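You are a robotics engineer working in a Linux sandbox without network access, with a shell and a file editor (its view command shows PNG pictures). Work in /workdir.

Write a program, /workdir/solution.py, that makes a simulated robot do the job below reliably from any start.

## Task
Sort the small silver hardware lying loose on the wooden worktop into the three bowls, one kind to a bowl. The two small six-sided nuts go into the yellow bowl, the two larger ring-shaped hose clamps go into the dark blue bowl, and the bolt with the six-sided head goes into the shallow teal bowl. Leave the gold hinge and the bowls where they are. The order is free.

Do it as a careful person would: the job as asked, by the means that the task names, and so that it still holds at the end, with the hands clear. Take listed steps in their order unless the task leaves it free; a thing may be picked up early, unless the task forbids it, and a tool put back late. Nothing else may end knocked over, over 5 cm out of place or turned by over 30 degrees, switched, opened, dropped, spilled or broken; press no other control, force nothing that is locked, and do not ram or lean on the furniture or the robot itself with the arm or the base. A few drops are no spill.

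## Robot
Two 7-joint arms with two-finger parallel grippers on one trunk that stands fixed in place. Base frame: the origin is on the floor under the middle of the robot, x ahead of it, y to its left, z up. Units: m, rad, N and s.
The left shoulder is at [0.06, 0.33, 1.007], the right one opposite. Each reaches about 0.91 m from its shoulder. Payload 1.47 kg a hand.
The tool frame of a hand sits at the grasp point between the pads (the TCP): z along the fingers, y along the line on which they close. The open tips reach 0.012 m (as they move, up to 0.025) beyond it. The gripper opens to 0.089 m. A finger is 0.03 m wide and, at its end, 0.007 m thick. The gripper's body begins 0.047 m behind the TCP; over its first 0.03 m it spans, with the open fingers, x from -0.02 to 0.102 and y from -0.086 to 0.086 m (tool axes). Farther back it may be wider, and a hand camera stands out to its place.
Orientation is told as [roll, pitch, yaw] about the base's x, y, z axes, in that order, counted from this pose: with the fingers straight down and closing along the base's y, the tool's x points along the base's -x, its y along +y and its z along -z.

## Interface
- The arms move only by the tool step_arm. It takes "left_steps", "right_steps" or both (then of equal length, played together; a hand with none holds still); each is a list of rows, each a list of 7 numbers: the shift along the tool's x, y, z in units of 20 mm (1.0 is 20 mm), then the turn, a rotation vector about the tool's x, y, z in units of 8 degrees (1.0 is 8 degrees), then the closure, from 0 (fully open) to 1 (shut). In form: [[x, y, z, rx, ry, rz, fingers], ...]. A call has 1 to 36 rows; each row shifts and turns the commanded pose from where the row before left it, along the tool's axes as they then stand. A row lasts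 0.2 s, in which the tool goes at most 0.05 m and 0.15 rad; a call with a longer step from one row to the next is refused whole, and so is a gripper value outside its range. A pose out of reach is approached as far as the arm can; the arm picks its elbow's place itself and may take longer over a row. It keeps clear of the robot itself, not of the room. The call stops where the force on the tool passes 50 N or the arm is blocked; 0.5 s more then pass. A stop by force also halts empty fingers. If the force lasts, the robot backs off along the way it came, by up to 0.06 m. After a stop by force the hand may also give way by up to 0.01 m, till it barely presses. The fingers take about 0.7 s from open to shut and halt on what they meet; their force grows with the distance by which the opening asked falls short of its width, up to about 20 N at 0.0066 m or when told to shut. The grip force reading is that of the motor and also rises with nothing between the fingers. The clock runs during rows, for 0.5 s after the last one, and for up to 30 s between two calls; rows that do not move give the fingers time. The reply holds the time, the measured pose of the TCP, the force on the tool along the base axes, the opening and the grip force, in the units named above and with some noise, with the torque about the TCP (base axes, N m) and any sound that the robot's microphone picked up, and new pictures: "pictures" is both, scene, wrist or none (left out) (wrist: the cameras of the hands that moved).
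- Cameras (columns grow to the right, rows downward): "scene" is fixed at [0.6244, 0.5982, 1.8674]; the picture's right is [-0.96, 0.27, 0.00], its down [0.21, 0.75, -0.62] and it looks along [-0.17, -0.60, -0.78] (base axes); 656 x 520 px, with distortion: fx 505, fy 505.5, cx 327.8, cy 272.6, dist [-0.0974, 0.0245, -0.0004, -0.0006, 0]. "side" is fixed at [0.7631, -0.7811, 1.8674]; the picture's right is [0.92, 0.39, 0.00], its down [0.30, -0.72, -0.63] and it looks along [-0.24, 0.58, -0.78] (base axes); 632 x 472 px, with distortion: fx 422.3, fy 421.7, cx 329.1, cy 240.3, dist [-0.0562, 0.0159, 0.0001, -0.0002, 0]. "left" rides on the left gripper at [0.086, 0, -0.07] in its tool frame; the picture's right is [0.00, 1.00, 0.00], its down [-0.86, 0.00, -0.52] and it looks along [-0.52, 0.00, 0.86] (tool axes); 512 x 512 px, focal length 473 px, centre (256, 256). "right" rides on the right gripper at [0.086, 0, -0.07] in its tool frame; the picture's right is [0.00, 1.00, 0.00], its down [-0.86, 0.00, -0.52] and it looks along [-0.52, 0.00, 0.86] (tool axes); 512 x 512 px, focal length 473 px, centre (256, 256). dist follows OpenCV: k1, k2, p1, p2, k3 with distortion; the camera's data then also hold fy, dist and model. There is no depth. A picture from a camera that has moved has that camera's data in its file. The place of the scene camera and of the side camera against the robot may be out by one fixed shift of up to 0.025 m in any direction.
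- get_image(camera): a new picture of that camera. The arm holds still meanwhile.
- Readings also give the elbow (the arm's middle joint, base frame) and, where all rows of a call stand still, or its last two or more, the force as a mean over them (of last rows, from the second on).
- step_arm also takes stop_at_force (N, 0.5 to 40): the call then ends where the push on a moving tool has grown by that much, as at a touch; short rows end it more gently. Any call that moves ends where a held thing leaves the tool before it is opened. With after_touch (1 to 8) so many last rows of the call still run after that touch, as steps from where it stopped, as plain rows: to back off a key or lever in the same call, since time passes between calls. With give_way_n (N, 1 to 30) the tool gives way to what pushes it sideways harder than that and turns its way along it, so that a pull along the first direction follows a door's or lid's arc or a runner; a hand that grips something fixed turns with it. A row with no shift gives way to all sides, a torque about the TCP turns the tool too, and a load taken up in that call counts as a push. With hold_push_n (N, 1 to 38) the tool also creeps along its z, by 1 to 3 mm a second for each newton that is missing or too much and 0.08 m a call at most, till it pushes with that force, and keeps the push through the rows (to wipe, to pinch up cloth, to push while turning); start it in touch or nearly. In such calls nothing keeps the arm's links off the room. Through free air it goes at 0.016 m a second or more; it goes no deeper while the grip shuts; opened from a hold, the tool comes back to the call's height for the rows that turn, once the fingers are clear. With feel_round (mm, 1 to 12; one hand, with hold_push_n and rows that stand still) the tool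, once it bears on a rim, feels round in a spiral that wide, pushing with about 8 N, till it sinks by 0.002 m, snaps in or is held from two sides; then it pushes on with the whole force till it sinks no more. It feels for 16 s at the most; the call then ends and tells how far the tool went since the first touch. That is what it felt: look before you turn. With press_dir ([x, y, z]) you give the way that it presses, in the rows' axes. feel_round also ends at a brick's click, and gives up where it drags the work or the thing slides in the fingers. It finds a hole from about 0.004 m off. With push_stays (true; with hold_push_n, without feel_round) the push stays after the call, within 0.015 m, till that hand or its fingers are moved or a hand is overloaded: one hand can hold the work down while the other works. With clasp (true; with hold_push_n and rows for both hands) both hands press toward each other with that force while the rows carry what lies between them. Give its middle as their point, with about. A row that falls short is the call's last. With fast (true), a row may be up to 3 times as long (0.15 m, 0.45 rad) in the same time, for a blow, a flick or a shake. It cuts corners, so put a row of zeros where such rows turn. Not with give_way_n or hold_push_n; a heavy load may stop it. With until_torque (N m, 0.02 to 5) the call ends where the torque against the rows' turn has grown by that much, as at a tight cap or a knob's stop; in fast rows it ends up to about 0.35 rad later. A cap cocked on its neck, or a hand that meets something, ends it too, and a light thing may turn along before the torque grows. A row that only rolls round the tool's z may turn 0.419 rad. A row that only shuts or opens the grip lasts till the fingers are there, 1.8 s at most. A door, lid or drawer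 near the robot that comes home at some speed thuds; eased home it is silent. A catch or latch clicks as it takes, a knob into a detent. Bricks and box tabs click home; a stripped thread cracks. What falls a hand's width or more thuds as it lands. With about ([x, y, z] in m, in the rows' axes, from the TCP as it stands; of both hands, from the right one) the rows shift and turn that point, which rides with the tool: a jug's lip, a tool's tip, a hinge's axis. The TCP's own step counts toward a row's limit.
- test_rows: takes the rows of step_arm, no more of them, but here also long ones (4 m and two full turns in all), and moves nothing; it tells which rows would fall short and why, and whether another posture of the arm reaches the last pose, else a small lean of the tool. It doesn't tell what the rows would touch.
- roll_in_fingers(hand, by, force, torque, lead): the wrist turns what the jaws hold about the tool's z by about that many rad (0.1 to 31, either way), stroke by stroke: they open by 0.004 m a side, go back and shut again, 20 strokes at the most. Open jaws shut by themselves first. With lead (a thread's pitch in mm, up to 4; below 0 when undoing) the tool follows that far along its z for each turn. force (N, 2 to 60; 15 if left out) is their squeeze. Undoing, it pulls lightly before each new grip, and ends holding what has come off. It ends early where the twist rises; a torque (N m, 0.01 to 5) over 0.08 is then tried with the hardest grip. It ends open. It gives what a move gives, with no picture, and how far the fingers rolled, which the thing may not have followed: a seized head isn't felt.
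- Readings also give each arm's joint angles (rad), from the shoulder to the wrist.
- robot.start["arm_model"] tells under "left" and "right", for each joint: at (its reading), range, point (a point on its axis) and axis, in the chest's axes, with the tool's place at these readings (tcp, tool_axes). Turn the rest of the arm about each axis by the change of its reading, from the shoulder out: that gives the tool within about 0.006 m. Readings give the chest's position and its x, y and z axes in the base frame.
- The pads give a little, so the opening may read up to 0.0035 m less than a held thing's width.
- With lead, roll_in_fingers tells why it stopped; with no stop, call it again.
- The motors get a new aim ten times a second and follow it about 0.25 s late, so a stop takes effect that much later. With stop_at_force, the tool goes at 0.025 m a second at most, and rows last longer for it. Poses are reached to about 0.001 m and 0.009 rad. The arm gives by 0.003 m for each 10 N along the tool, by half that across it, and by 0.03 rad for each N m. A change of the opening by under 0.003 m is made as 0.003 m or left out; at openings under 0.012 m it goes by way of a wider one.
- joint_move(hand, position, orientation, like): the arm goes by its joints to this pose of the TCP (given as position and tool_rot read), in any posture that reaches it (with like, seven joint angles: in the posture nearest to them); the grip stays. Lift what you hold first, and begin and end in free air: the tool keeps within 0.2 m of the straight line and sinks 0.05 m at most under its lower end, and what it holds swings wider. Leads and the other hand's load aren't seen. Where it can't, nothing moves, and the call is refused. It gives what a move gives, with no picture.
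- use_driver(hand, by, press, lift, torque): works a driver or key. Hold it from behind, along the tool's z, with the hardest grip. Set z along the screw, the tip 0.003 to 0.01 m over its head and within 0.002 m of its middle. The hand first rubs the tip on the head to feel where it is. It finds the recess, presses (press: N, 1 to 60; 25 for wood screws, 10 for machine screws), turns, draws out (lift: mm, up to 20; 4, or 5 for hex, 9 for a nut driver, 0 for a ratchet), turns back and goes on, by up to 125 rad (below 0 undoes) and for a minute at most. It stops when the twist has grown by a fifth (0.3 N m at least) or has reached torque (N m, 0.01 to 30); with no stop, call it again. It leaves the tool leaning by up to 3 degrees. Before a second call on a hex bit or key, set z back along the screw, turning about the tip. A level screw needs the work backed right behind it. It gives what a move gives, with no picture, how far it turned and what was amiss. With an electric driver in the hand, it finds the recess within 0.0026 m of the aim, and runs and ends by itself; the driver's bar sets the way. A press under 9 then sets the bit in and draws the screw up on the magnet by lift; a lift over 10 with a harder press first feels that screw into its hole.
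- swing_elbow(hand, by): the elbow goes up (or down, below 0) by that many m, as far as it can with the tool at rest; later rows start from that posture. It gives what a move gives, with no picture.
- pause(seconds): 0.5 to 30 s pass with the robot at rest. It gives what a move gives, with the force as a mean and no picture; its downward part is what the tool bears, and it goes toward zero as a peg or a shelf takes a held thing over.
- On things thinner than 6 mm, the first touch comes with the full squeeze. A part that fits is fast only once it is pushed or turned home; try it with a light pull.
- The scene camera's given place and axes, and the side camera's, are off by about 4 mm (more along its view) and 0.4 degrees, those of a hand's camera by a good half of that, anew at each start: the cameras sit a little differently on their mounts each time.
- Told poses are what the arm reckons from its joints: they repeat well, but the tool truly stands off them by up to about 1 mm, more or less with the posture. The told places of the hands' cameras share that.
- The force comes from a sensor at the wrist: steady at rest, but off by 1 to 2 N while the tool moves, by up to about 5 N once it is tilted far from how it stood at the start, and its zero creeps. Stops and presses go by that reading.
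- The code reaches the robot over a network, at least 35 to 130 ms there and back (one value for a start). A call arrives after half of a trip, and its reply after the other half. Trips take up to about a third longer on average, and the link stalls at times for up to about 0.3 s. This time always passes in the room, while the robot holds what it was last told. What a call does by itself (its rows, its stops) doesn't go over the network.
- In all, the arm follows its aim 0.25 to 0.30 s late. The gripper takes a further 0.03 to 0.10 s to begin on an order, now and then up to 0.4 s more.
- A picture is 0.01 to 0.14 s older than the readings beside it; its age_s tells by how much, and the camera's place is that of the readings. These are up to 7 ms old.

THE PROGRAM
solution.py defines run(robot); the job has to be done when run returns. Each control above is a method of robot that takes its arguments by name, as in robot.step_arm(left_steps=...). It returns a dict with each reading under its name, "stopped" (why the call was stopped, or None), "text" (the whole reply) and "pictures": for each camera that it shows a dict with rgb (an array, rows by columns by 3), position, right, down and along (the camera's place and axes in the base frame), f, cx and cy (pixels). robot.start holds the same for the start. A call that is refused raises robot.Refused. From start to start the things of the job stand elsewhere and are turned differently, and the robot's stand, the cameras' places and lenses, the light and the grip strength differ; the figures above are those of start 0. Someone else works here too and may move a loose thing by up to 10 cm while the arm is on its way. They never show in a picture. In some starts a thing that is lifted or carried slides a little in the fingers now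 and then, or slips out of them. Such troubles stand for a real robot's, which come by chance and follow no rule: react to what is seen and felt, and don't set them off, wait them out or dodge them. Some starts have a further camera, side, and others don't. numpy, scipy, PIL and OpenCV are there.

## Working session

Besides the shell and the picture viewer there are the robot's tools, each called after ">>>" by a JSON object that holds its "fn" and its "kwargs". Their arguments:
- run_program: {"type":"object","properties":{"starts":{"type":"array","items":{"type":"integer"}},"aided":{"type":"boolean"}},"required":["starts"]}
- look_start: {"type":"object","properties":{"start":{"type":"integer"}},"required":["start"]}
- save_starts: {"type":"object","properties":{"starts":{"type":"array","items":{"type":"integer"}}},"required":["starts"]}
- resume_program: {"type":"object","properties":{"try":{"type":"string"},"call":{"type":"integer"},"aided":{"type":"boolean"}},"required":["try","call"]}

Start 0 reads:
time_s: 0.0
left_position: [0.3136, 0.0657, 1.2456]
left_tool_rot: [0.0, 0.0, 0.0]
left_force: [0.0, 0.0, 0.0]
left_wrist_torque: [0.0, 0.0, 0.0]
left_width: 0.0888
left_grip_force: 0.1
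left_joint angles: [0.721, -0.201, 0.068, 1.428, 0.014, 1.913, -2.349]
left_elbow: [0.0529, 0.332, 1.3049]
right_position: [0.2925, -0.26, 1.2647]
right_tool_rot: [0.0, 0.0, 0.0]
right_force: [0.0, 0.0, 0.0]
right_wrist_torque: [0.0, 0.0, 0.0]
right_width: 0.0888
right_grip_force: 0.2
right_joint angles: [1.269, -0.654, -0.426, 1.607, -0.3, 2.124, -2.381]
right_elbow: [0.0391, -0.4701, 1.2691]
chest position: [-0.0001, -0.0001, 1.0069]
chest axes: [[1.0, 0.0, 0.0], [0.0, 1.0, 0.0], [0.0, 0.0, 1.0]]
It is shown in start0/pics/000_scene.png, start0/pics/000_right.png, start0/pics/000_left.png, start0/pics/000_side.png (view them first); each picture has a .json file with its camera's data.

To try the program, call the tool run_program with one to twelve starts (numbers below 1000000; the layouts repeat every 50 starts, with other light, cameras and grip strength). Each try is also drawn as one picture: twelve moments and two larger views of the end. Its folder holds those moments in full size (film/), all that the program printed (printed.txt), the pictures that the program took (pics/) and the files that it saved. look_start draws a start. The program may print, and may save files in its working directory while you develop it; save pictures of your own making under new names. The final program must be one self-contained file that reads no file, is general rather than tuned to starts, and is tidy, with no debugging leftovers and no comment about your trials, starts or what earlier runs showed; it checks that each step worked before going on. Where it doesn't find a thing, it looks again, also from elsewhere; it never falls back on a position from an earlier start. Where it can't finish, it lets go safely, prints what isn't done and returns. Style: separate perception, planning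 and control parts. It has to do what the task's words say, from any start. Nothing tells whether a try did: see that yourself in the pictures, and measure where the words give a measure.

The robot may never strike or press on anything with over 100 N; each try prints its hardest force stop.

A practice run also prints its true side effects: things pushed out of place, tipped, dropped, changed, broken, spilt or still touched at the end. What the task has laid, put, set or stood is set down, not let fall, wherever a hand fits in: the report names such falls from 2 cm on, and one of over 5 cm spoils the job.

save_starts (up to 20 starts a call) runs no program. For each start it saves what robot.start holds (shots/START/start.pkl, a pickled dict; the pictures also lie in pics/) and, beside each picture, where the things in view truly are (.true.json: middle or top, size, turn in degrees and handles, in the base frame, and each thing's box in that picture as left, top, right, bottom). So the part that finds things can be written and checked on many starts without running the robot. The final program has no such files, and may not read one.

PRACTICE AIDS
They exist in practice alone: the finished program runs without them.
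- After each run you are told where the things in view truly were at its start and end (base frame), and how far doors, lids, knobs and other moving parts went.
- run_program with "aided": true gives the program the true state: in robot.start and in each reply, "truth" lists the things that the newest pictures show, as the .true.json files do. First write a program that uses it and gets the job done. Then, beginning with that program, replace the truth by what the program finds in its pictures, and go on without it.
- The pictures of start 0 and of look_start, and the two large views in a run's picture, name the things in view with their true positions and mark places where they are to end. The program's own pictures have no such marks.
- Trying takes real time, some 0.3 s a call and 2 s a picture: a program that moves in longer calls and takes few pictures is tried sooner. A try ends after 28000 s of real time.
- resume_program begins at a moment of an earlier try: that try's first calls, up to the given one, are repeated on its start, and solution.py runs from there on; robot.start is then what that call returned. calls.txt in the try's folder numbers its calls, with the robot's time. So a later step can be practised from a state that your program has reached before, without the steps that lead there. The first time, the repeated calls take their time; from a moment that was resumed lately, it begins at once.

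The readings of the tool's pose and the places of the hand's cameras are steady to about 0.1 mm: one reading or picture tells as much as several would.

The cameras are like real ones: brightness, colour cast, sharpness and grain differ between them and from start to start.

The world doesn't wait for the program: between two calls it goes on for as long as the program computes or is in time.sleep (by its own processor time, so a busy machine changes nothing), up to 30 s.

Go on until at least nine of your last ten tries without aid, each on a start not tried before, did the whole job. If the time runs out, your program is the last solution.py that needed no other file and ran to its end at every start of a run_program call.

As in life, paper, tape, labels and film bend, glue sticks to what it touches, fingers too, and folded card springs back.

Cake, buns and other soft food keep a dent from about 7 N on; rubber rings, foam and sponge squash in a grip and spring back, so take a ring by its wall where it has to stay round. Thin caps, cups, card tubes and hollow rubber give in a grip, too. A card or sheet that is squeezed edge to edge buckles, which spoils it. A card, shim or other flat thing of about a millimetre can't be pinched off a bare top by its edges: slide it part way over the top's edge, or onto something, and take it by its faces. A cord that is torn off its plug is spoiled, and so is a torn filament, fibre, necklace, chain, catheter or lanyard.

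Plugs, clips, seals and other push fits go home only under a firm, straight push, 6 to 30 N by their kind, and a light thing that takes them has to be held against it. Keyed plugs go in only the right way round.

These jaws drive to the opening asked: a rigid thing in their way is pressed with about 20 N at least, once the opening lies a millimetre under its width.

```bash
cd /workdir; ls -laR . | head -60; cat start0/pics/*.json; nproc; free -g; python3 -c "import cv2, numpy, scipy; print(cv2.__version__, numpy.__version__, scipy.__version__)"; pip list 2>/dev/null
```

```text
.:
total 16
drwxr-xr-x  4 agent agent 4096 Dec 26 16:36 .
drwxr-xr-x 22 root  root  4096 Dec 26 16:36 ..
drwxr-xr-x  2 agent agent 4096 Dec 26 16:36 pics
drwxr-xr-x  3 agent agent 4096 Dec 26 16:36 start0

./pics:
total 8
drwxr-xr-x 2 agent agent 4096 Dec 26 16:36 .
drwxr-xr-x 4 agent agent 4096 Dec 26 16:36 ..

./start0:
total 12
drwxr-xr-x 3 agent agent 4096 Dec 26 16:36 .
drwxr-xr-x 4 agent agent 4096 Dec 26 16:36 ..
drwxr-xr-x 2 agent agent 4096 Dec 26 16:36 pics

./start0/pics:
total 1628
drwxr-xr-x 2 agent agent   4096 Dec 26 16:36 .
drwxr-xr-x 3 agent agent   4096 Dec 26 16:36 ..
-rw-r--r-- 1 agent agent    196 Jan  1  1970 000_left.json
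-rw-r--r-- 1 agent agent 361316 Jan  1  1970 000_left.png
-rw-r--r-- 1 agent agent    198 Jan  1  1970 000_right.json
-rw-r--r-- 1 agent agent 395944 Jan  1  1970 000_right.png
-rw-r--r-- 1 agent agent    277 Jan  1  1970 000_scene.json
-rw-r--r-- 1 agent agent 476671 Jan  1  1970 000_scene.png
-rw-r--r-- 1 agent agent    277 Jan  1  1970 000_side.json
-rw-r--r-- 1 agent agent 398752 Jan  1  1970 000_side.png
{"position": [0.2274, 0.0663, 1.316], "right": [0.0011, 1.0, -0.0003], "down": [0.8563, -0.0008, 0.5165], "along": [0.5165, -0.0008, -0.8563], "f": 472.8, "cx": 256.0, "cy": 256.0, "age_s": 0.019}{"position": [0.2068, -0.2612, 1.3344], "right": [0.0018, 1.0, -0.0008], "down": [0.8564, -0.0012, 0.5163], "along": [0.5163, -0.0015, -0.8564], "f": 472.8, "cx": 256.0, "cy": 256.0, "age_s": 0.042}{"position": [0.6244, 0.5982, 1.8674], "right": [-0.9615, 0.2748, 0.0], "down": [0.2149, 0.752, -0.6231], "along": [-0.1712, -0.5991, -0.7821], "f": 505.0, "cx": 327.8, "cy": 272.6, "fy": 505.5, "dist": [-0.0974, 0.0245, -0.0004, -0.0006, 0], "model": "radial", "age_s": 0.062}{"position": [0.7631, -0.7811, 1.8674], "right": [0.9216, 0.3881, 0.0], "down": [0.3029, -0.7192, -0.6254], "along": [-0.2427, 0.5764, -0.7803], "f": 422.3, "cx": 329.1, "cy": 240.3, "fy": 421.7, "dist": [-0.0562, 0.0159, 0.0001, -0.0002, 0], "model": "radial", "age_s": 0.067}2
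               total        used        free      shared  buff/cache   available
Mem:               3           0           3           0           0           3
Swap:              0           0           0
4.12.0 2.3.5 1.16.1
```

View /workdir/start0/pics/000_scene.png

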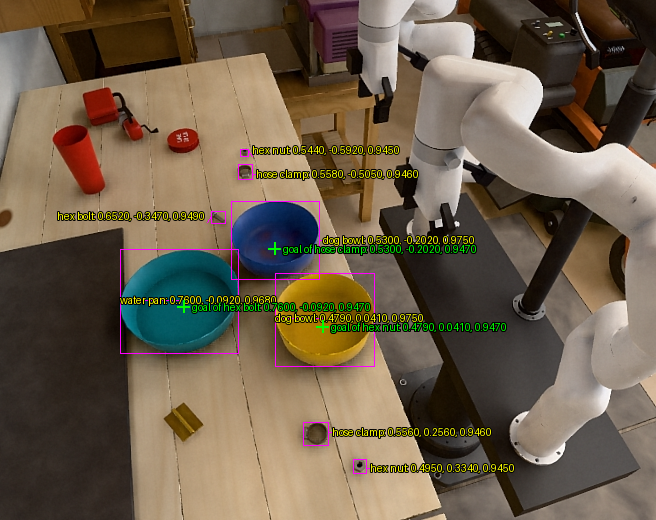

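View /workdir/start0/pics/000_right.png

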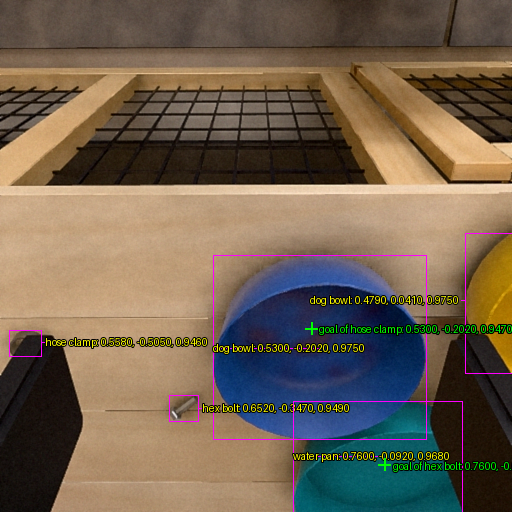

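View /workdir/start0/pics/000_left.png

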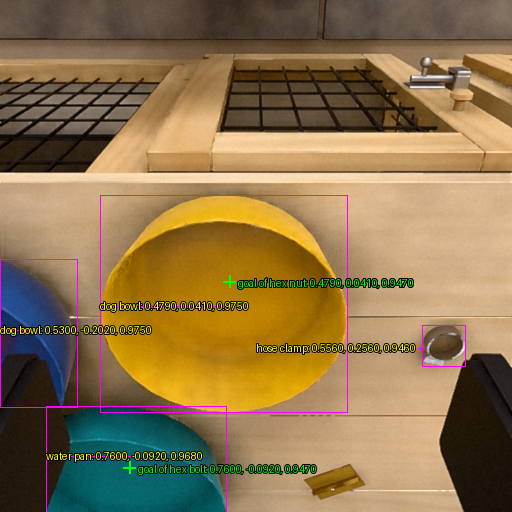

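View /workdir/start0/pics/000_side.png

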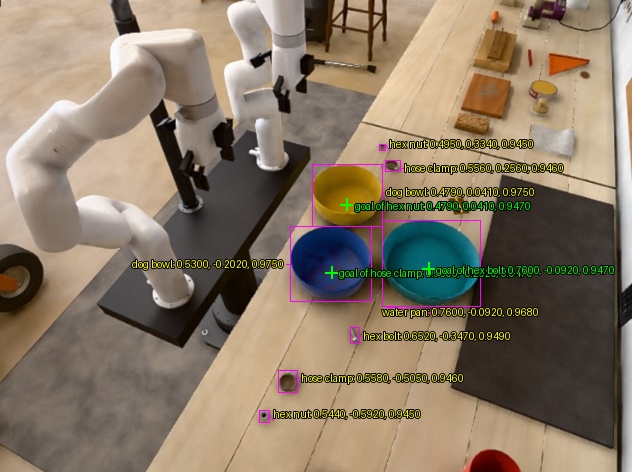

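>>> {"fn": "save_starts", "kwargs": {"starts": [0,1,2,3,4,5,6,7,8,9,10,11,12,13,14,15,16,17,18,19]}}

```text
shots/0: start.pkl, pics/000_scene.true.json, pics/000_right.true.json, pics/000_left.true.json, pics/000_side.true.json
shots/1: start.pkl, pics/000_scene.true.json, pics/000_right.true.json, pics/000_left.true.json, pics/000_side.true.json
shots/2: start.pkl, pics/000_scene.true.json, pics/000_right.true.json, pics/000_left.true.json, pics/000_side.true.json
shots/3: start.pkl, pics/000_scene.true.json, pics/000_right.true.json, pics/000_left.true.json, pics/000_side.true.json
shots/4: start.pkl, pics/000_scene.true.json, pics/000_right.true.json, pics/000_left.true.json, pics/000_side.true.json
shots/5: start.pkl, pics/000_scene.true.json, pics/000_right.true.json, pics/000_left.true.json, pics/000_side.true.json
shots/6: start.pkl, pics/000_scene.true.json, pics/000_right.true.json, pics/000_left.true.json, pics/000_side.true.json
shots/7: start.pkl, pics/000_scene.true.json, pics/000_right.true.json, pics/000_left.true.json, pics/000_side.true.json
shots/8: start.pkl, pics/000_scene.true.json, pics/000_right.true.json, pics/000_left.true.json, pics/000_side.true.json
shots/9: start.pkl, pics/000_scene.true.json, pics/000_right.true.json, pics/000_left.true.json, pics/000_side.true.json
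shots/10: start.pkl, pics/000_scene.true.json, pics/000_right.true.json, pics/000_left.true.json, pics/000_side.true.json
shots/11: start.pkl, pics/000_scene.true.json, pics/000_right.true.json, pics/000_left.true.json, pics/000_side.true.json
shots/12: start.pkl, pics/000_scene.true.json, pics/000_right.true.json, pics/000_left.true.json, pics/000_side.true.json
shots/13: start.pkl, pics/000_scene.true.json, pics/000_right.true.json, pics/000_left.true.json, pics/000_side.true.json
shots/14: start.pkl, pics/000_scene.true.json, pics/000_right.true.json, pics/000_left.true.json, pics/000_side.true.json
shots/15: start.pkl, pics/000_scene.true.json, pics/000_right.true.json, pics/000_left.true.json, pics/000_side.true.json
shots/16: start.pkl, pics/000_scene.true.json, pics/000_right.true.json, pics/000_left.true.json, pics/000_side.true.json
shots/17: start.pkl, pics/000_scene.true.json, pics/000_right.true.json, pics/000_left.true.json, pics/000_side.true.json
shots/18: start.pkl, pics/000_scene.true.json, pics/000_right.true.json, pics/000_left.true.json, pics/000_side.true.json
shots/19: start.pkl, pics/000_scene.true.json, pics/000_right.true.json, pics/000_left.true.json, pics/000_side.true.json
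```

```bash
cd /workdir; mkdir -p dev; cat > dev/common.py <<'E'
import pickle, json, glob, os, numpy as np, cv2
def load(s): return pickle.load(open(f'/workdir/shots/{s}/start.pkl','rb'))
def truth(s):
    T={}
    for f in glob.glob(f'/workdir/shots/{s}/pics/*.true.json'):
        for t in json.load(open(f))['things']:
            T[(t['name'],tuple(t['centre']))]=t
    return list(T.values())
def sheet(ims,cols,name,scale=1.0):
    h=max(i.shape[0] for i in ims); w=max(i.shape[1] for i in ims)
    rows=(len(ims)+cols-1)//cols
    S=np.zeros((rows*h,cols*w,3),np.uint8)
    for k,i in enumerate(ims):
        S[k//cols*h:k//cols*h+i.shape[0],k%cols*w:k%cols*w+i.shape[1]]=i
    if scale!=1: S=cv2.resize(S,None,fx=scale,fy=scale,interpolation=cv2.INTER_AREA if scale<1 else cv2.INTER_CUBIC)
    cv2.imwrite(name,S[...,::-1])
E
cd dev; python3 -c "
from common import *
for s in range(20):
    d=load(s)
    print(s,list(d['pictures']),d['left_position'],d['right_position'],d['chest position'],d['pictures']['scene']['position'],d['pictures']['scene']['rgb'].shape,d['pictures']['scene']['f'], d['pictures']['left']['f'], d['left_tool_rot'])
    for t in sorted(truth(s),key=lambda t:t['name']): print('    ',t['name'],t['centre'],t['size'],t['yaw'],t['tilt'],t['foot_top_z'])
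for k in range(0,20,6):
    sheet([load(s)['pictures']['scene']['rgb'] for s in range(k,min(20,k+6))],3,f'sc{k}.png')
"
```

```text
0 ['scene', 'right', 'left', 'side'] [0.3136, 0.0657, 1.2456] [0.2925, -0.26, 1.2647] [-0.0001, -0.0001, 1.0069] [0.6244 0.5982 1.8674] (520, 656, 3) 505.0 472.8 [0.0, 0.0, 0.0]
     dog bowl [0.479, 0.041, 0.975] [0.2, 0.195, 0.07] 158.0 0 [0.94, 1.01]
     dog bowl [0.53, -0.202, 0.975] [0.2, 0.195, 0.07] -90.0 0 [0.94, 1.01]
     hex bolt [0.652, -0.347, 0.949] [0.039, 0.016, 0.019] 129.0 1 [0.94, 0.959]
     hex nut [0.495, 0.334, 0.945] [0.019, 0.022, 0.011] -128.0 0 [0.94, 0.951]
     hex nut [0.544, -0.592, 0.945] [0.019, 0.022, 0.011] 82.0 0 [0.94, 0.951]
     hose clamp [0.556, 0.256, 0.946] [0.044, 0.035, 0.012] -18.0 0 [0.94, 0.952]
     hose clamp [0.558, -0.505, 0.946] [0.044, 0.035, 0.012] 87.0 0 [0.94, 0.952]
     water pan [0.76, -0.092, 0.968] [0.25, 0.244, 0.056] -90.0 0 [0.94, 0.996]
1 ['scene', 'right', 'left', 'side'] [0.3874, 0.0569, 1.2012] [0.2587, -0.189, 1.2992] [-0.0, 0.0001, 1.0071] [0.5328 0.4872 1.7908] (520, 656, 3) 501.9 472.8 [0.0, 0.0, 0.0]
     dog bowl [0.53, 0.108, 0.975] [0.2, 0.195, 0.07] 0.0 0 [0.94, 1.01]
     dog bowl [0.501, -0.137, 0.975] [0.2, 0.195, 0.07] -8.0 0 [0.94, 1.01]
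     hex bolt [0.575, -0.31, 0.949] [0.039, 0.016, 0.019] 66.0 1 [0.94, 0.959]
     hex nut [0.625, 0.264, 0.945] [0.019, 0.022, 0.011] 41.0 0 [0.94, 0.951]
     hex nut [0.562, -0.505, 0.945] [0.019, 0.022, 0.011] -100.0 0 [0.94, 0.951]
     hose clamp [0.673, 0.168, 0.946] [0.044, 0.035, 0.012] -135.0 0 [0.94, 0.952]
     hose clamp [0.759, -0.359, 0.946] [0.044, 0.035, 0.012] -28.0 0 [0.94, 0.952]
     water pan [0.76, -0.002, 0.968] [0.25, 0.244, 0.056] -90.0 0 [0.94, 0.996]
2 ['scene', 'right', 'left', 'side'] [0.3088, 0.0846, 1.2831] [0.2772, -0.1607, 1.2976] [-0.0, 0.0, 1.0069] [1.0638 0.6116 1.5907] (520, 656, 3) 524.9 472.8 [0.0, -0.002, 0.002]
     dog bowl [0.53, 0.042, 0.975] [0.2, 0.195, 0.07] 0.0 0 [0.94, 1.01]
     dog bowl [0.487, -0.207, 0.975] [0.2, 0.195, 0.07] 60.0 0 [0.94, 1.01]
     hex bolt [0.766, -0.481, 0.949] [0.039, 0.016, 0.019] 150.0 1 [0.94, 0.959]
     hex nut [0.533, 0.189, 0.945] [0.019, 0.022, 0.011] -168.0 0 [0.94, 0.951]
     hex nut [0.601, -0.524, 0.945] [0.019, 0.022, 0.011] 108.0 0 [0.94, 0.951]
     hose clamp [0.649, 0.362, 0.946] [0.044, 0.035, 0.012] 36.0 0 [0.94, 0.952]
     hose clamp [0.69, -0.307, 0.946] [0.044, 0.035, 0.012] -108.0 0 [0.94, 0.952]
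     water pan [0.76, -0.068, 0.968] [0.25, 0.244, 0.056] -90.0 0 [0.94, 0.996]
3 ['scene', 'right', 'left', 'side'] [0.3082, 0.0876, 1.2762] [0.3622, -0.1507, 1.2019] [0.0001, -0.0002, 1.007] [0.8634 1.0009 1.7975] (520, 656, 3) 653.2 472.8 [0.0, 0.0, 0.0]
     dog bowl [0.472, 0.113, 0.975] [0.2, 0.195, 0.07] 168.0 0 [0.94, 1.01]
     dog bowl [0.482, -0.175, 0.975] [0.2, 0.195, 0.07] 91.0 0 [0.94, 1.01]
     hex bolt [0.675, -0.194, 0.949] [0.039, 0.016, 0.019] -13.0 1 [0.94, 0.959]
     hex nut [0.649, 0.337, 0.945] [0.019, 0.022, 0.011] -18.0 0 [0.94, 0.951]
     hex nut [0.514, -0.356, 0.945] [0.019, 0.022, 0.011] -109.0 0 [0.94, 0.951]
     hose clamp [0.762, 0.331, 0.946] [0.044, 0.035, 0.012] -39.0 0 [0.94, 0.952]
     hose clamp [0.745, -0.483, 0.946] [0.044, 0.035, 0.012] 26.0 0 [0.94, 0.952]
     water pan [0.76, -0.03, 0.968] [0.25, 0.244, 0.056] -90.0 0 [0.94, 0.996]
4 ['scene', 'right', 'left', 'side'] [0.3867, 0.0587, 1.2425] [0.3294, -0.2122, 1.2333] [0.0, 0.0001, 1.0068] [ 0.5334 -0.7876  1.865 ] (520, 656, 3) 461.5 472.8 [0.0, 0.0, -0.002]
     dog bowl [0.499, 0.12, 0.975] [0.2, 0.195, 0.07] -91.0 0 [0.94, 1.01]
     dog bowl [0.497, -0.137, 0.975] [0.2, 0.195, 0.07] -70.0 0 [0.94, 1.01]
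     hex bolt [0.664, -0.456, 0.949] [0.039, 0.016, 0.019] -102.0 1 [0.94, 0.959]
     hex nut [0.44, 0.341, 0.945] [0.019, 0.022, 0.011] -99.0 0 [0.94, 0.951]
     hex nut [0.535, -0.539, 0.945] [0.019, 0.022, 0.011] -119.0 0 [0.94, 0.951]
     hose clamp [0.743, 0.155, 0.946] [0.044, 0.035, 0.012] 57.0 0 [0.94, 0.952]
     hose clamp [0.451, -0.356, 0.946] [0.044, 0.035, 0.012] -32.0 0 [0.94, 0.952]
     water pan [0.76, -0.02, 0.968] [0.25, 0.244, 0.056] -90.0 0 [0.94, 0.996]
5 ['scene', 'right', 'left', 'side'] [0.3643, 0.1444, 1.2015] [0.3452, -0.1858, 1.2366] [0.0001, -0.0001, 1.0069] [0.7298 0.7579 1.7958] (520, 656, 3) 525.4 472.8 [0.0, -0.002, 0.0]
     dog bowl [0.483, 0.15, 0.975] [0.2, 0.195, 0.07] -19.0 0 [0.94, 1.01]
     dog bowl [0.629, -0.237, 0.975] [0.2, 0.195, 0.07] -169.0 0 [0.94, 1.01]
     hex bolt [0.728, -0.397, 0.949] [0.039, 0.016, 0.019] -162.0 1 [0.94, 0.959]
     hex nut [0.439, 0.46, 0.945] [0.019, 0.022, 0.011] -59.0 0 [0.94, 0.951]
     hex nut [0.456, -0.456, 0.945] [0.019, 0.022, 0.011] 26.0 0 [0.94, 0.951]
     hose clamp [0.655, 0.337, 0.946] [0.044, 0.035, 0.012] 122.0 0 [0.94, 0.952]
     hose clamp [0.479, -0.259, 0.946] [0.044, 0.035, 0.012] -78.0 0 [0.94, 0.952]
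     water pan [0.76, 0.016, 0.968] [0.25, 0.244, 0.056] -90.0 0 [0.94, 0.996]
6 ['scene', 'right', 'left', 'side'] [0.2997, 0.1129, 1.2961] [0.2836, -0.15, 1.3009] [0.0, -0.0001, 1.007] [0.9552 0.6797 1.5743] (520, 656, 3) 516.7 472.8 [0.002, 0.0, 0.0]
     dog bowl [0.581, 0.163, 0.975] [0.2, 0.195, 0.07] 1.0 0 [0.94, 1.01]
     dog bowl [0.56, -0.176, 0.975] [0.2, 0.195, 0.07] -1.0 0 [0.94, 1.01]
     hex bolt [0.698, -0.265, 0.949] [0.039, 0.016, 0.019] -140.0 1 [0.94, 0.959]
     hex nut [0.766, 0.229, 0.945] [0.019, 0.022, 0.011] -23.0 0 [0.94, 0.951]
     hex nut [0.764, -0.34, 0.945] [0.019, 0.022, 0.011] 75.0 0 [0.94, 0.951]
     hose clamp [0.63, 0.34, 0.946] [0.044, 0.035, 0.012] 86.0 0 [0.94, 0.952]
     hose clamp [0.826, -0.278, 0.946] [0.044, 0.035, 0.012] -4.0 0 [0.94, 0.952]
     water pan [0.86, -0.008, 0.968] [0.25, 0.244, 0.056] -90.0 0 [0.94, 0.996]
7 ['scene', 'right', 'left', 'side'] [0.3027, 0.1055, 1.29] [0.2854, -0.1458, 1.3036] [-0.0001, 0.0001, 1.007] [ 0.3823 -0.5705  1.8784] (520, 656, 3) 469.4 472.8 [-0.002, 0.0, 0.0]
     dog bowl [0.63, 0.148, 0.975] [0.2, 0.195, 0.07] 0.0 0 [0.94, 1.01]
     dog bowl [0.615, -0.164, 0.975] [0.2, 0.195, 0.07] 94.0 0 [0.94, 1.01]
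     hex bolt [0.835, -0.393, 0.949] [0.039, 0.016, 0.019] 18.0 1 [0.94, 0.959]
     hex nut [0.655, 0.431, 0.945] [0.019, 0.022, 0.011] -77.0 0 [0.94, 0.951]
     hex nut [0.709, -0.48, 0.945] [0.019, 0.022, 0.011] 152.0 0 [0.94, 0.951]
     hose clamp [0.597, 0.354, 0.946] [0.044, 0.035, 0.012] -146.0 0 [0.94, 0.952]
     hose clamp [0.755, -0.37, 0.946] [0.044, 0.035, 0.012] -159.0 0 [0.94, 0.952]
     water pan [0.86, 0.038, 0.968] [0.25, 0.244, 0.056] -90.0 0 [0.94, 0.996]
8 ['scene', 'right', 'left', 'side'] [0.2936, 0.1289, 1.3119] [0.2855, -0.1455, 1.291] [0.0, -0.0001, 1.0068] [0.957  0.4544 1.7672] (520, 656, 3) 498.5 472.8 [0.0, 0.0, 0.002]
     dog bowl [0.475, 0.255, 0.975] [0.2, 0.195, 0.07] -2.0 0 [0.94, 1.01]
     dog bowl [0.53, -0.063, 0.975] [0.2, 0.195, 0.07] -90.0 0 [0.94, 1.01]
     hex bolt [0.83, -0.189, 0.949] [0.039, 0.016, 0.019] 37.0 1 [0.94, 0.959]
     hex nut [0.717, 0.312, 0.945] [0.019, 0.022, 0.011] -162.0 0 [0.94, 0.951]
     hex nut [0.503, -0.423, 0.945] [0.019, 0.022, 0.011] -51.0 0 [0.94, 0.951]
     hose clamp [0.622, 0.365, 0.946] [0.044, 0.035, 0.012] -65.0 0 [0.94, 0.952]
     hose clamp [0.596, -0.28, 0.946] [0.044, 0.035, 0.012] -115.0 0 [0.94, 0.952]
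     water pan [0.76, 0.047, 0.968] [0.25, 0.244, 0.056] -90.0 0 [0.94, 0.996]
9 ['scene', 'right', 'left', 'side'] [0.3117, 0.0767, 1.2428] [0.2794, -0.1566, 1.3202] [0.0, 0.0001, 1.0069] [ 0.6142 -1.0116  2.0258] (520, 656, 3) 653.2 472.8 [0.001, 0.002, 0.002]
     dog bowl [0.48, 0.08, 0.975] [0.2, 0.195, 0.07] 0.0 0 [0.94, 1.01]
     dog bowl [0.48, -0.14, 0.975] [0.2, 0.195, 0.07] -90.0 0 [0.94, 1.01]
     hex bolt [0.523, -0.29, 0.949] [0.039, 0.016, 0.019] 1.0 1 [0.94, 0.959]
     hex nut [0.662, 0.307, 0.945] [0.019, 0.022, 0.011] -138.0 0 [0.94, 0.951]
     hex nut [0.421, -0.355, 0.945] [0.019, 0.022, 0.011] -163.0 0 [0.94, 0.951]
     hose clamp [0.503, 0.368, 0.946] [0.044, 0.035, 0.012] -124.0 0 [0.94, 0.952]
     hose clamp [0.833, -0.413, 0.946] [0.044, 0.035, 0.012] -19.0 0 [0.94, 0.952]
     water pan [0.71, -0.03, 0.968] [0.25, 0.244, 0.056] -90.0 0 [0.94, 0.996]
10 ['scene', 'right', 'left', 'side'] [0.3118, 0.0748, 1.2501] [0.3436, -0.187, 1.2656] [0.0, 0.0001, 1.0071] [-0.0109  0.8225  1.822 ] (520, 656, 3) 653.2 472.8 [0.0, 0.0, 0.0]
     dog bowl [0.53, 0.104, 0.975] [0.2, 0.195, 0.07] 0.0 0 [0.94, 1.01]
     dog bowl [0.53, -0.116, 0.975] [0.2, 0.195, 0.07] -90.0 0 [0.94, 1.01]
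     hex bolt [0.773, -0.218, 0.949] [0.039, 0.016, 0.019] 166.0 1 [0.94, 0.959]
     hex nut [0.677, 0.331, 0.945] [0.019, 0.022, 0.011] 102.0 0 [0.94, 0.951]
     hex nut [0.575, -0.317, 0.945] [0.019, 0.022, 0.011] -52.0 0 [0.94, 0.951]
     hose clamp [0.681, 0.188, 0.946] [0.044, 0.035, 0.012] -117.0 0 [0.94, 0.952]
     hose clamp [0.752, -0.356, 0.946] [0.044, 0.035, 0.012] -165.0 0 [0.94, 0.952]
     water pan [0.76, -0.006, 0.968] [0.25, 0.244, 0.056] -90.0 0 [0.94, 0.996]
11 ['scene', 'right', 'left', 'side'] [0.38, 0.0958, 1.2013] [0.2697, -0.1734, 1.3274] [-0.0001, 0.0001, 1.007] [0.8344 0.6719 2.1452] (520, 656, 3) 653.2 472.8 [0.0, 0.002, 0.0]
     dog bowl [0.53, 0.06, 0.975] [0.2, 0.195, 0.07] 0.0 0 [0.94, 1.01]
     dog bowl [0.487, -0.168, 0.975] [0.2, 0.195, 0.07] -86.0 0 [0.94, 1.01]
     hex bolt [0.75, -0.307, 0.949] [0.039, 0.016, 0.019] -85.0 1 [0.94, 0.959]
     hex nut [0.488, 0.208, 0.945] [0.019, 0.022, 0.011] 99.0 0 [0.94, 0.951]
     hex nut [0.71, -0.213, 0.945] [0.019, 0.022, 0.011] -58.0 0 [0.94, 0.951]
     hose clamp [0.549, 0.315, 0.946] [0.044, 0.035, 0.012] 82.0 0 [0.94, 0.952]
     hose clamp [0.766, -0.378, 0.946] [0.044, 0.035, 0.012] 4.0 0 [0.94, 0.952]
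     water pan [0.76, -0.05, 0.968] [0.25, 0.244, 0.056] -90.0 0 [0.94, 0.996]
12 ['scene', 'right', 'left', 'side'] [0.3264, 0.6298, 1.2016] [0.2999, -0.1118, 1.2595] [0.0, -0.0001, 1.007] [ 0.3268 -0.6336  1.601 ] (520, 656, 3) 553.3 472.8 [0.0, 0.0, -0.002]
     dog bowl [0.504, 0.417, 0.975] [0.2, 0.195, 0.07] 74.0 0 [0.94, 1.01]
     dog bowl [0.465, -0.068, 0.975] [0.2, 0.195, 0.07] -90.0 0 [0.94, 1.01]
     hex bolt [0.809, -0.224, 0.949] [0.039, 0.016, 0.019] 80.0 1 [0.94, 0.959]
     hex nut [0.704, 0.433, 0.945] [0.019, 0.022, 0.011] -133.0 0 [0.94, 0.951]
     hex nut [0.579, -0.205, 0.945] [0.019, 0.022, 0.011] 107.0 0 [0.94, 0.951]
     hose clamp [0.7, 0.319, 0.946] [0.044, 0.035, 0.012] -58.0 0 [0.94, 0.952]
     hose clamp [0.684, -0.192, 0.946] [0.044, 0.035, 0.012] -59.0 0 [0.94, 0.952]
     water pan [0.712, 0.028, 0.968] [0.25, 0.244, 0.056] -86.0 0 [0.94, 0.996]
13 ['scene', 'right', 'left', 'side'] [0.3634, 0.1474, 1.2019] [0.3656, -0.1392, 1.253] [0.0001, -0.0002, 1.007] [0.6375 0.9647 1.699 ] (520, 656, 3) 573.4 472.8 [0.0, -0.002, 0.002]
     dog bowl [0.53, 0.156, 0.975] [0.2, 0.195, 0.07] 0.0 0 [0.94, 1.01]
     dog bowl [0.464, -0.121, 0.975] [0.2, 0.195, 0.07] -3.0 0 [0.94, 1.01]
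     hex bolt [0.865, -0.28, 0.949] [0.039, 0.016, 0.019] -135.0 1 [0.94, 0.959]
     hex nut [0.481, 0.564, 0.945] [0.019, 0.022, 0.011] -94.0 0 [0.94, 0.951]
     hex nut [0.76, -0.256, 0.945] [0.019, 0.022, 0.011] 90.0 0 [0.94, 0.951]
     hose clamp [0.711, 0.346, 0.946] [0.044, 0.035, 0.012] -38.0 0 [0.94, 0.952]
     hose clamp [0.761, -0.17, 0.946] [0.044, 0.035, 0.012] -60.0 0 [0.94, 0.952]
     water pan [0.76, 0.046, 0.968] [0.25, 0.244, 0.056] -90.0 0 [0.94, 0.996]
14 ['scene', 'right', 'left', 'side'] [0.3521, 0.171, 1.2267] [0.3652, -0.1412, 1.2015] [-0.0002, 0.0001, 1.007] [0.7186 0.9277 1.6095] (520, 656, 3) 479.9 472.8 [0.0, 0.0, -0.002]
     dog bowl [0.508, 0.202, 0.975] [0.2, 0.195, 0.07] -5.0 0 [0.94, 1.01]
     dog bowl [0.467, -0.089, 0.975] [0.2, 0.195, 0.07] 1.0 0 [0.94, 1.01]
     hex bolt [0.717, -0.385, 0.949] [0.039, 0.016, 0.019] -136.0 1 [0.94, 0.959]
     hex nut [0.666, 0.56, 0.945] [0.019, 0.022, 0.011] 115.0 0 [0.94, 0.951]
     hex nut [0.664, -0.351, 0.945] [0.019, 0.022, 0.011] -141.0 0 [0.94, 0.951]
     hose clamp [0.504, 0.505, 0.946] [0.044, 0.035, 0.012] -7.0 0 [0.94, 0.952]
     hose clamp [0.471, -0.33, 0.946] [0.044, 0.035, 0.012] 10.0 0 [0.94, 0.952]
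     water pan [0.76, 0.066, 0.968] [0.25, 0.244, 0.056] -90.0 0 [0.94, 0.996]
15 ['scene', 'right', 'left', 'side'] [0.3511, 0.1729, 1.2674] [0.3648, -0.1422, 1.2311] [0.0, 0.0002, 1.0069] [ 0.6398 -0.7155  1.5958] (520, 656, 3) 494.7 472.8 [0.0, -0.002, 0.0]
     dog bowl [0.53, 0.246, 0.975] [0.2, 0.195, 0.07] 0.0 0 [0.94, 1.01]
     dog bowl [0.487, -0.159, 0.975] [0.2, 0.195, 0.07] -151.0 0 [0.94, 1.01]
     hex bolt [0.922, -0.23, 0.949] [0.039, 0.016, 0.019] -72.0 1 [0.94, 0.959]
     hex nut [0.547, 0.459, 0.945] [0.019, 0.022, 0.011] 123.0 0 [0.94, 0.951]
     hex nut [0.545, -0.322, 0.945] [0.019, 0.022, 0.011] -2.0 0 [0.94, 0.951]
     hose clamp [0.751, 0.556, 0.946] [0.044, 0.035, 0.012] -128.0 0 [0.94, 0.952]
     hose clamp [0.698, -0.106, 0.946] [0.044, 0.035, 0.012] -5.0 0 [0.94, 0.952]
     water pan [0.76, 0.136, 0.968] [0.25, 0.244, 0.056] -90.0 0 [0.94, 0.996]
16 ['scene', 'right', 'left', 'side'] [0.3794, 0.0971, 1.2014] [0.2746, -0.1644, 1.3092] [0.0001, -0.0, 1.0069] [0.9088 0.8217 2.126 ] (520, 656, 3) 579.8 472.8 [0.0, 0.0, 0.0]
     dog bowl [0.63, 0.106, 0.975] [0.2, 0.195, 0.07] 0.0 0 [0.94, 1.01]
     dog bowl [0.592, -0.207, 0.975] [0.2, 0.195, 0.07] 66.0 0 [0.94, 1.01]
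     hex bolt [0.907, -0.198, 0.949] [0.039, 0.016, 0.019] 80.0 1 [0.94, 0.959]
     hex nut [0.752, 0.484, 0.945] [0.019, 0.022, 0.011] 5.0 0 [0.94, 0.951]
     hex nut [0.535, -0.444, 0.945] [0.019, 0.022, 0.011] 137.0 0 [0.94, 0.951]
     hose clamp [0.57, 0.248, 0.946] [0.044, 0.035, 0.012] -99.0 0 [0.94, 0.952]
     hose clamp [0.768, -0.398, 0.946] [0.044, 0.035, 0.012] 170.0 0 [0.94, 0.952]
     water pan [0.86, -0.004, 0.968] [0.25, 0.244, 0.056] -90.0 0 [0.94, 0.996]
17 ['scene', 'right', 'left', 'side'] [0.3524, 0.6037, 1.2018] [0.364, -0.1415, 1.2013] [-0.0, 0.0001, 1.0069] [0.6565 0.8383 1.8182] (520, 656, 3) 586.2 472.8 [0.0, 0.0, -0.002]
     dog bowl [0.576, 0.18, 0.975] [0.2, 0.195, 0.07] 0.0 0 [0.94, 1.01]
     dog bowl [0.576, -0.04, 0.975] [0.2, 0.195, 0.07] -90.0 0 [0.94, 1.01]
     hex bolt [0.802, -0.119, 0.949] [0.039, 0.016, 0.019] 18.0 1 [0.94, 0.959]
     hex nut [0.717, 0.273, 0.945] [0.019, 0.022, 0.011] -58.0 0 [0.94, 0.951]
     hex nut [0.555, -0.404, 0.945] [0.019, 0.022, 0.011] -90.0 0 [0.94, 0.951]
     hose clamp [0.557, 0.349, 0.946] [0.044, 0.035, 0.012] -158.0 0 [0.94, 0.952]
     hose clamp [0.926, -0.287, 0.946] [0.044, 0.035, 0.012] 4.0 0 [0.94, 0.952]
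     water pan [0.806, 0.07, 0.968] [0.25, 0.244, 0.056] -90.0 0 [0.94, 0.996]
18 ['scene', 'right', 'left', 'side'] [0.3844, 0.0749, 1.2231] [0.3436, -0.1867, 1.2341] [0.0001, -0.0001, 1.0069] [0.9677 0.6093 1.6821] (520, 656, 3) 543.3 472.8 [0.0, 0.0, 0.0]
     dog bowl [0.481, 0.08, 0.975] [0.2, 0.195, 0.07] 0.0 0 [0.94, 1.01]
     dog bowl [0.481, -0.14, 0.975] [0.2, 0.195, 0.07] -90.0 0 [0.94, 1.01]
     hex bolt [0.637, -0.486, 0.949] [0.039, 0.016, 0.019] 104.0 1 [0.94, 0.959]
     hex nut [0.499, 0.22, 0.945] [0.019, 0.022, 0.011] 49.0 0 [0.94, 0.951]
     hex nut [0.501, -0.449, 0.945] [0.019, 0.022, 0.011] -174.0 0 [0.94, 0.951]
     hose clamp [0.486, 0.333, 0.946] [0.044, 0.035, 0.012] 96.0 0 [0.94, 0.952]
     hose clamp [0.587, -0.373, 0.946] [0.044, 0.035, 0.012] -168.0 0 [0.94, 0.952]
     water pan [0.711, -0.03, 0.968] [0.25, 0.244, 0.056] -90.0 0 [0.94, 0.996]
19 ['scene', 'right', 'left', 'side'] [0.2859, 0.1435, 1.2876] [0.2984, -0.1156, 1.287] [0.0001, 0.0002, 1.007] [0.8366 0.7645 1.6509] (520, 656, 3) 532.7 472.8 [0.0, 0.0, -0.002]
     dog bowl [0.53, 0.238, 0.975] [0.2, 0.195, 0.07] 0.0 0 [0.94, 1.01]
     dog bowl [0.514, -0.006, 0.975] [0.2, 0.195, 0.07] 6.0 0 [0.94, 1.01]
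     hex bolt [0.589, -0.148, 0.949] [0.039, 0.016, 0.019] -165.0 1 [0.94, 0.959]
     hex nut [0.459, 0.436, 0.945] [0.019, 0.022, 0.011] -129.0 0 [0.94, 0.951]
     hex nut [0.506, -0.224, 0.945] [0.019, 0.022, 0.011] 37.0 0 [0.94, 0.951]
     hose clamp [0.742, 0.315, 0.946] [0.044, 0.035, 0.012] 179.0 0 [0.94, 0.952]
     hose clamp [0.695, -0.363, 0.946] [0.044, 0.035, 0.012] 84.0 0 [0.94, 0.952]
     water pan [0.76, 0.128, 0.968] [0.25, 0.244, 0.056] -90.0 0 [0.94, 0.996]
```

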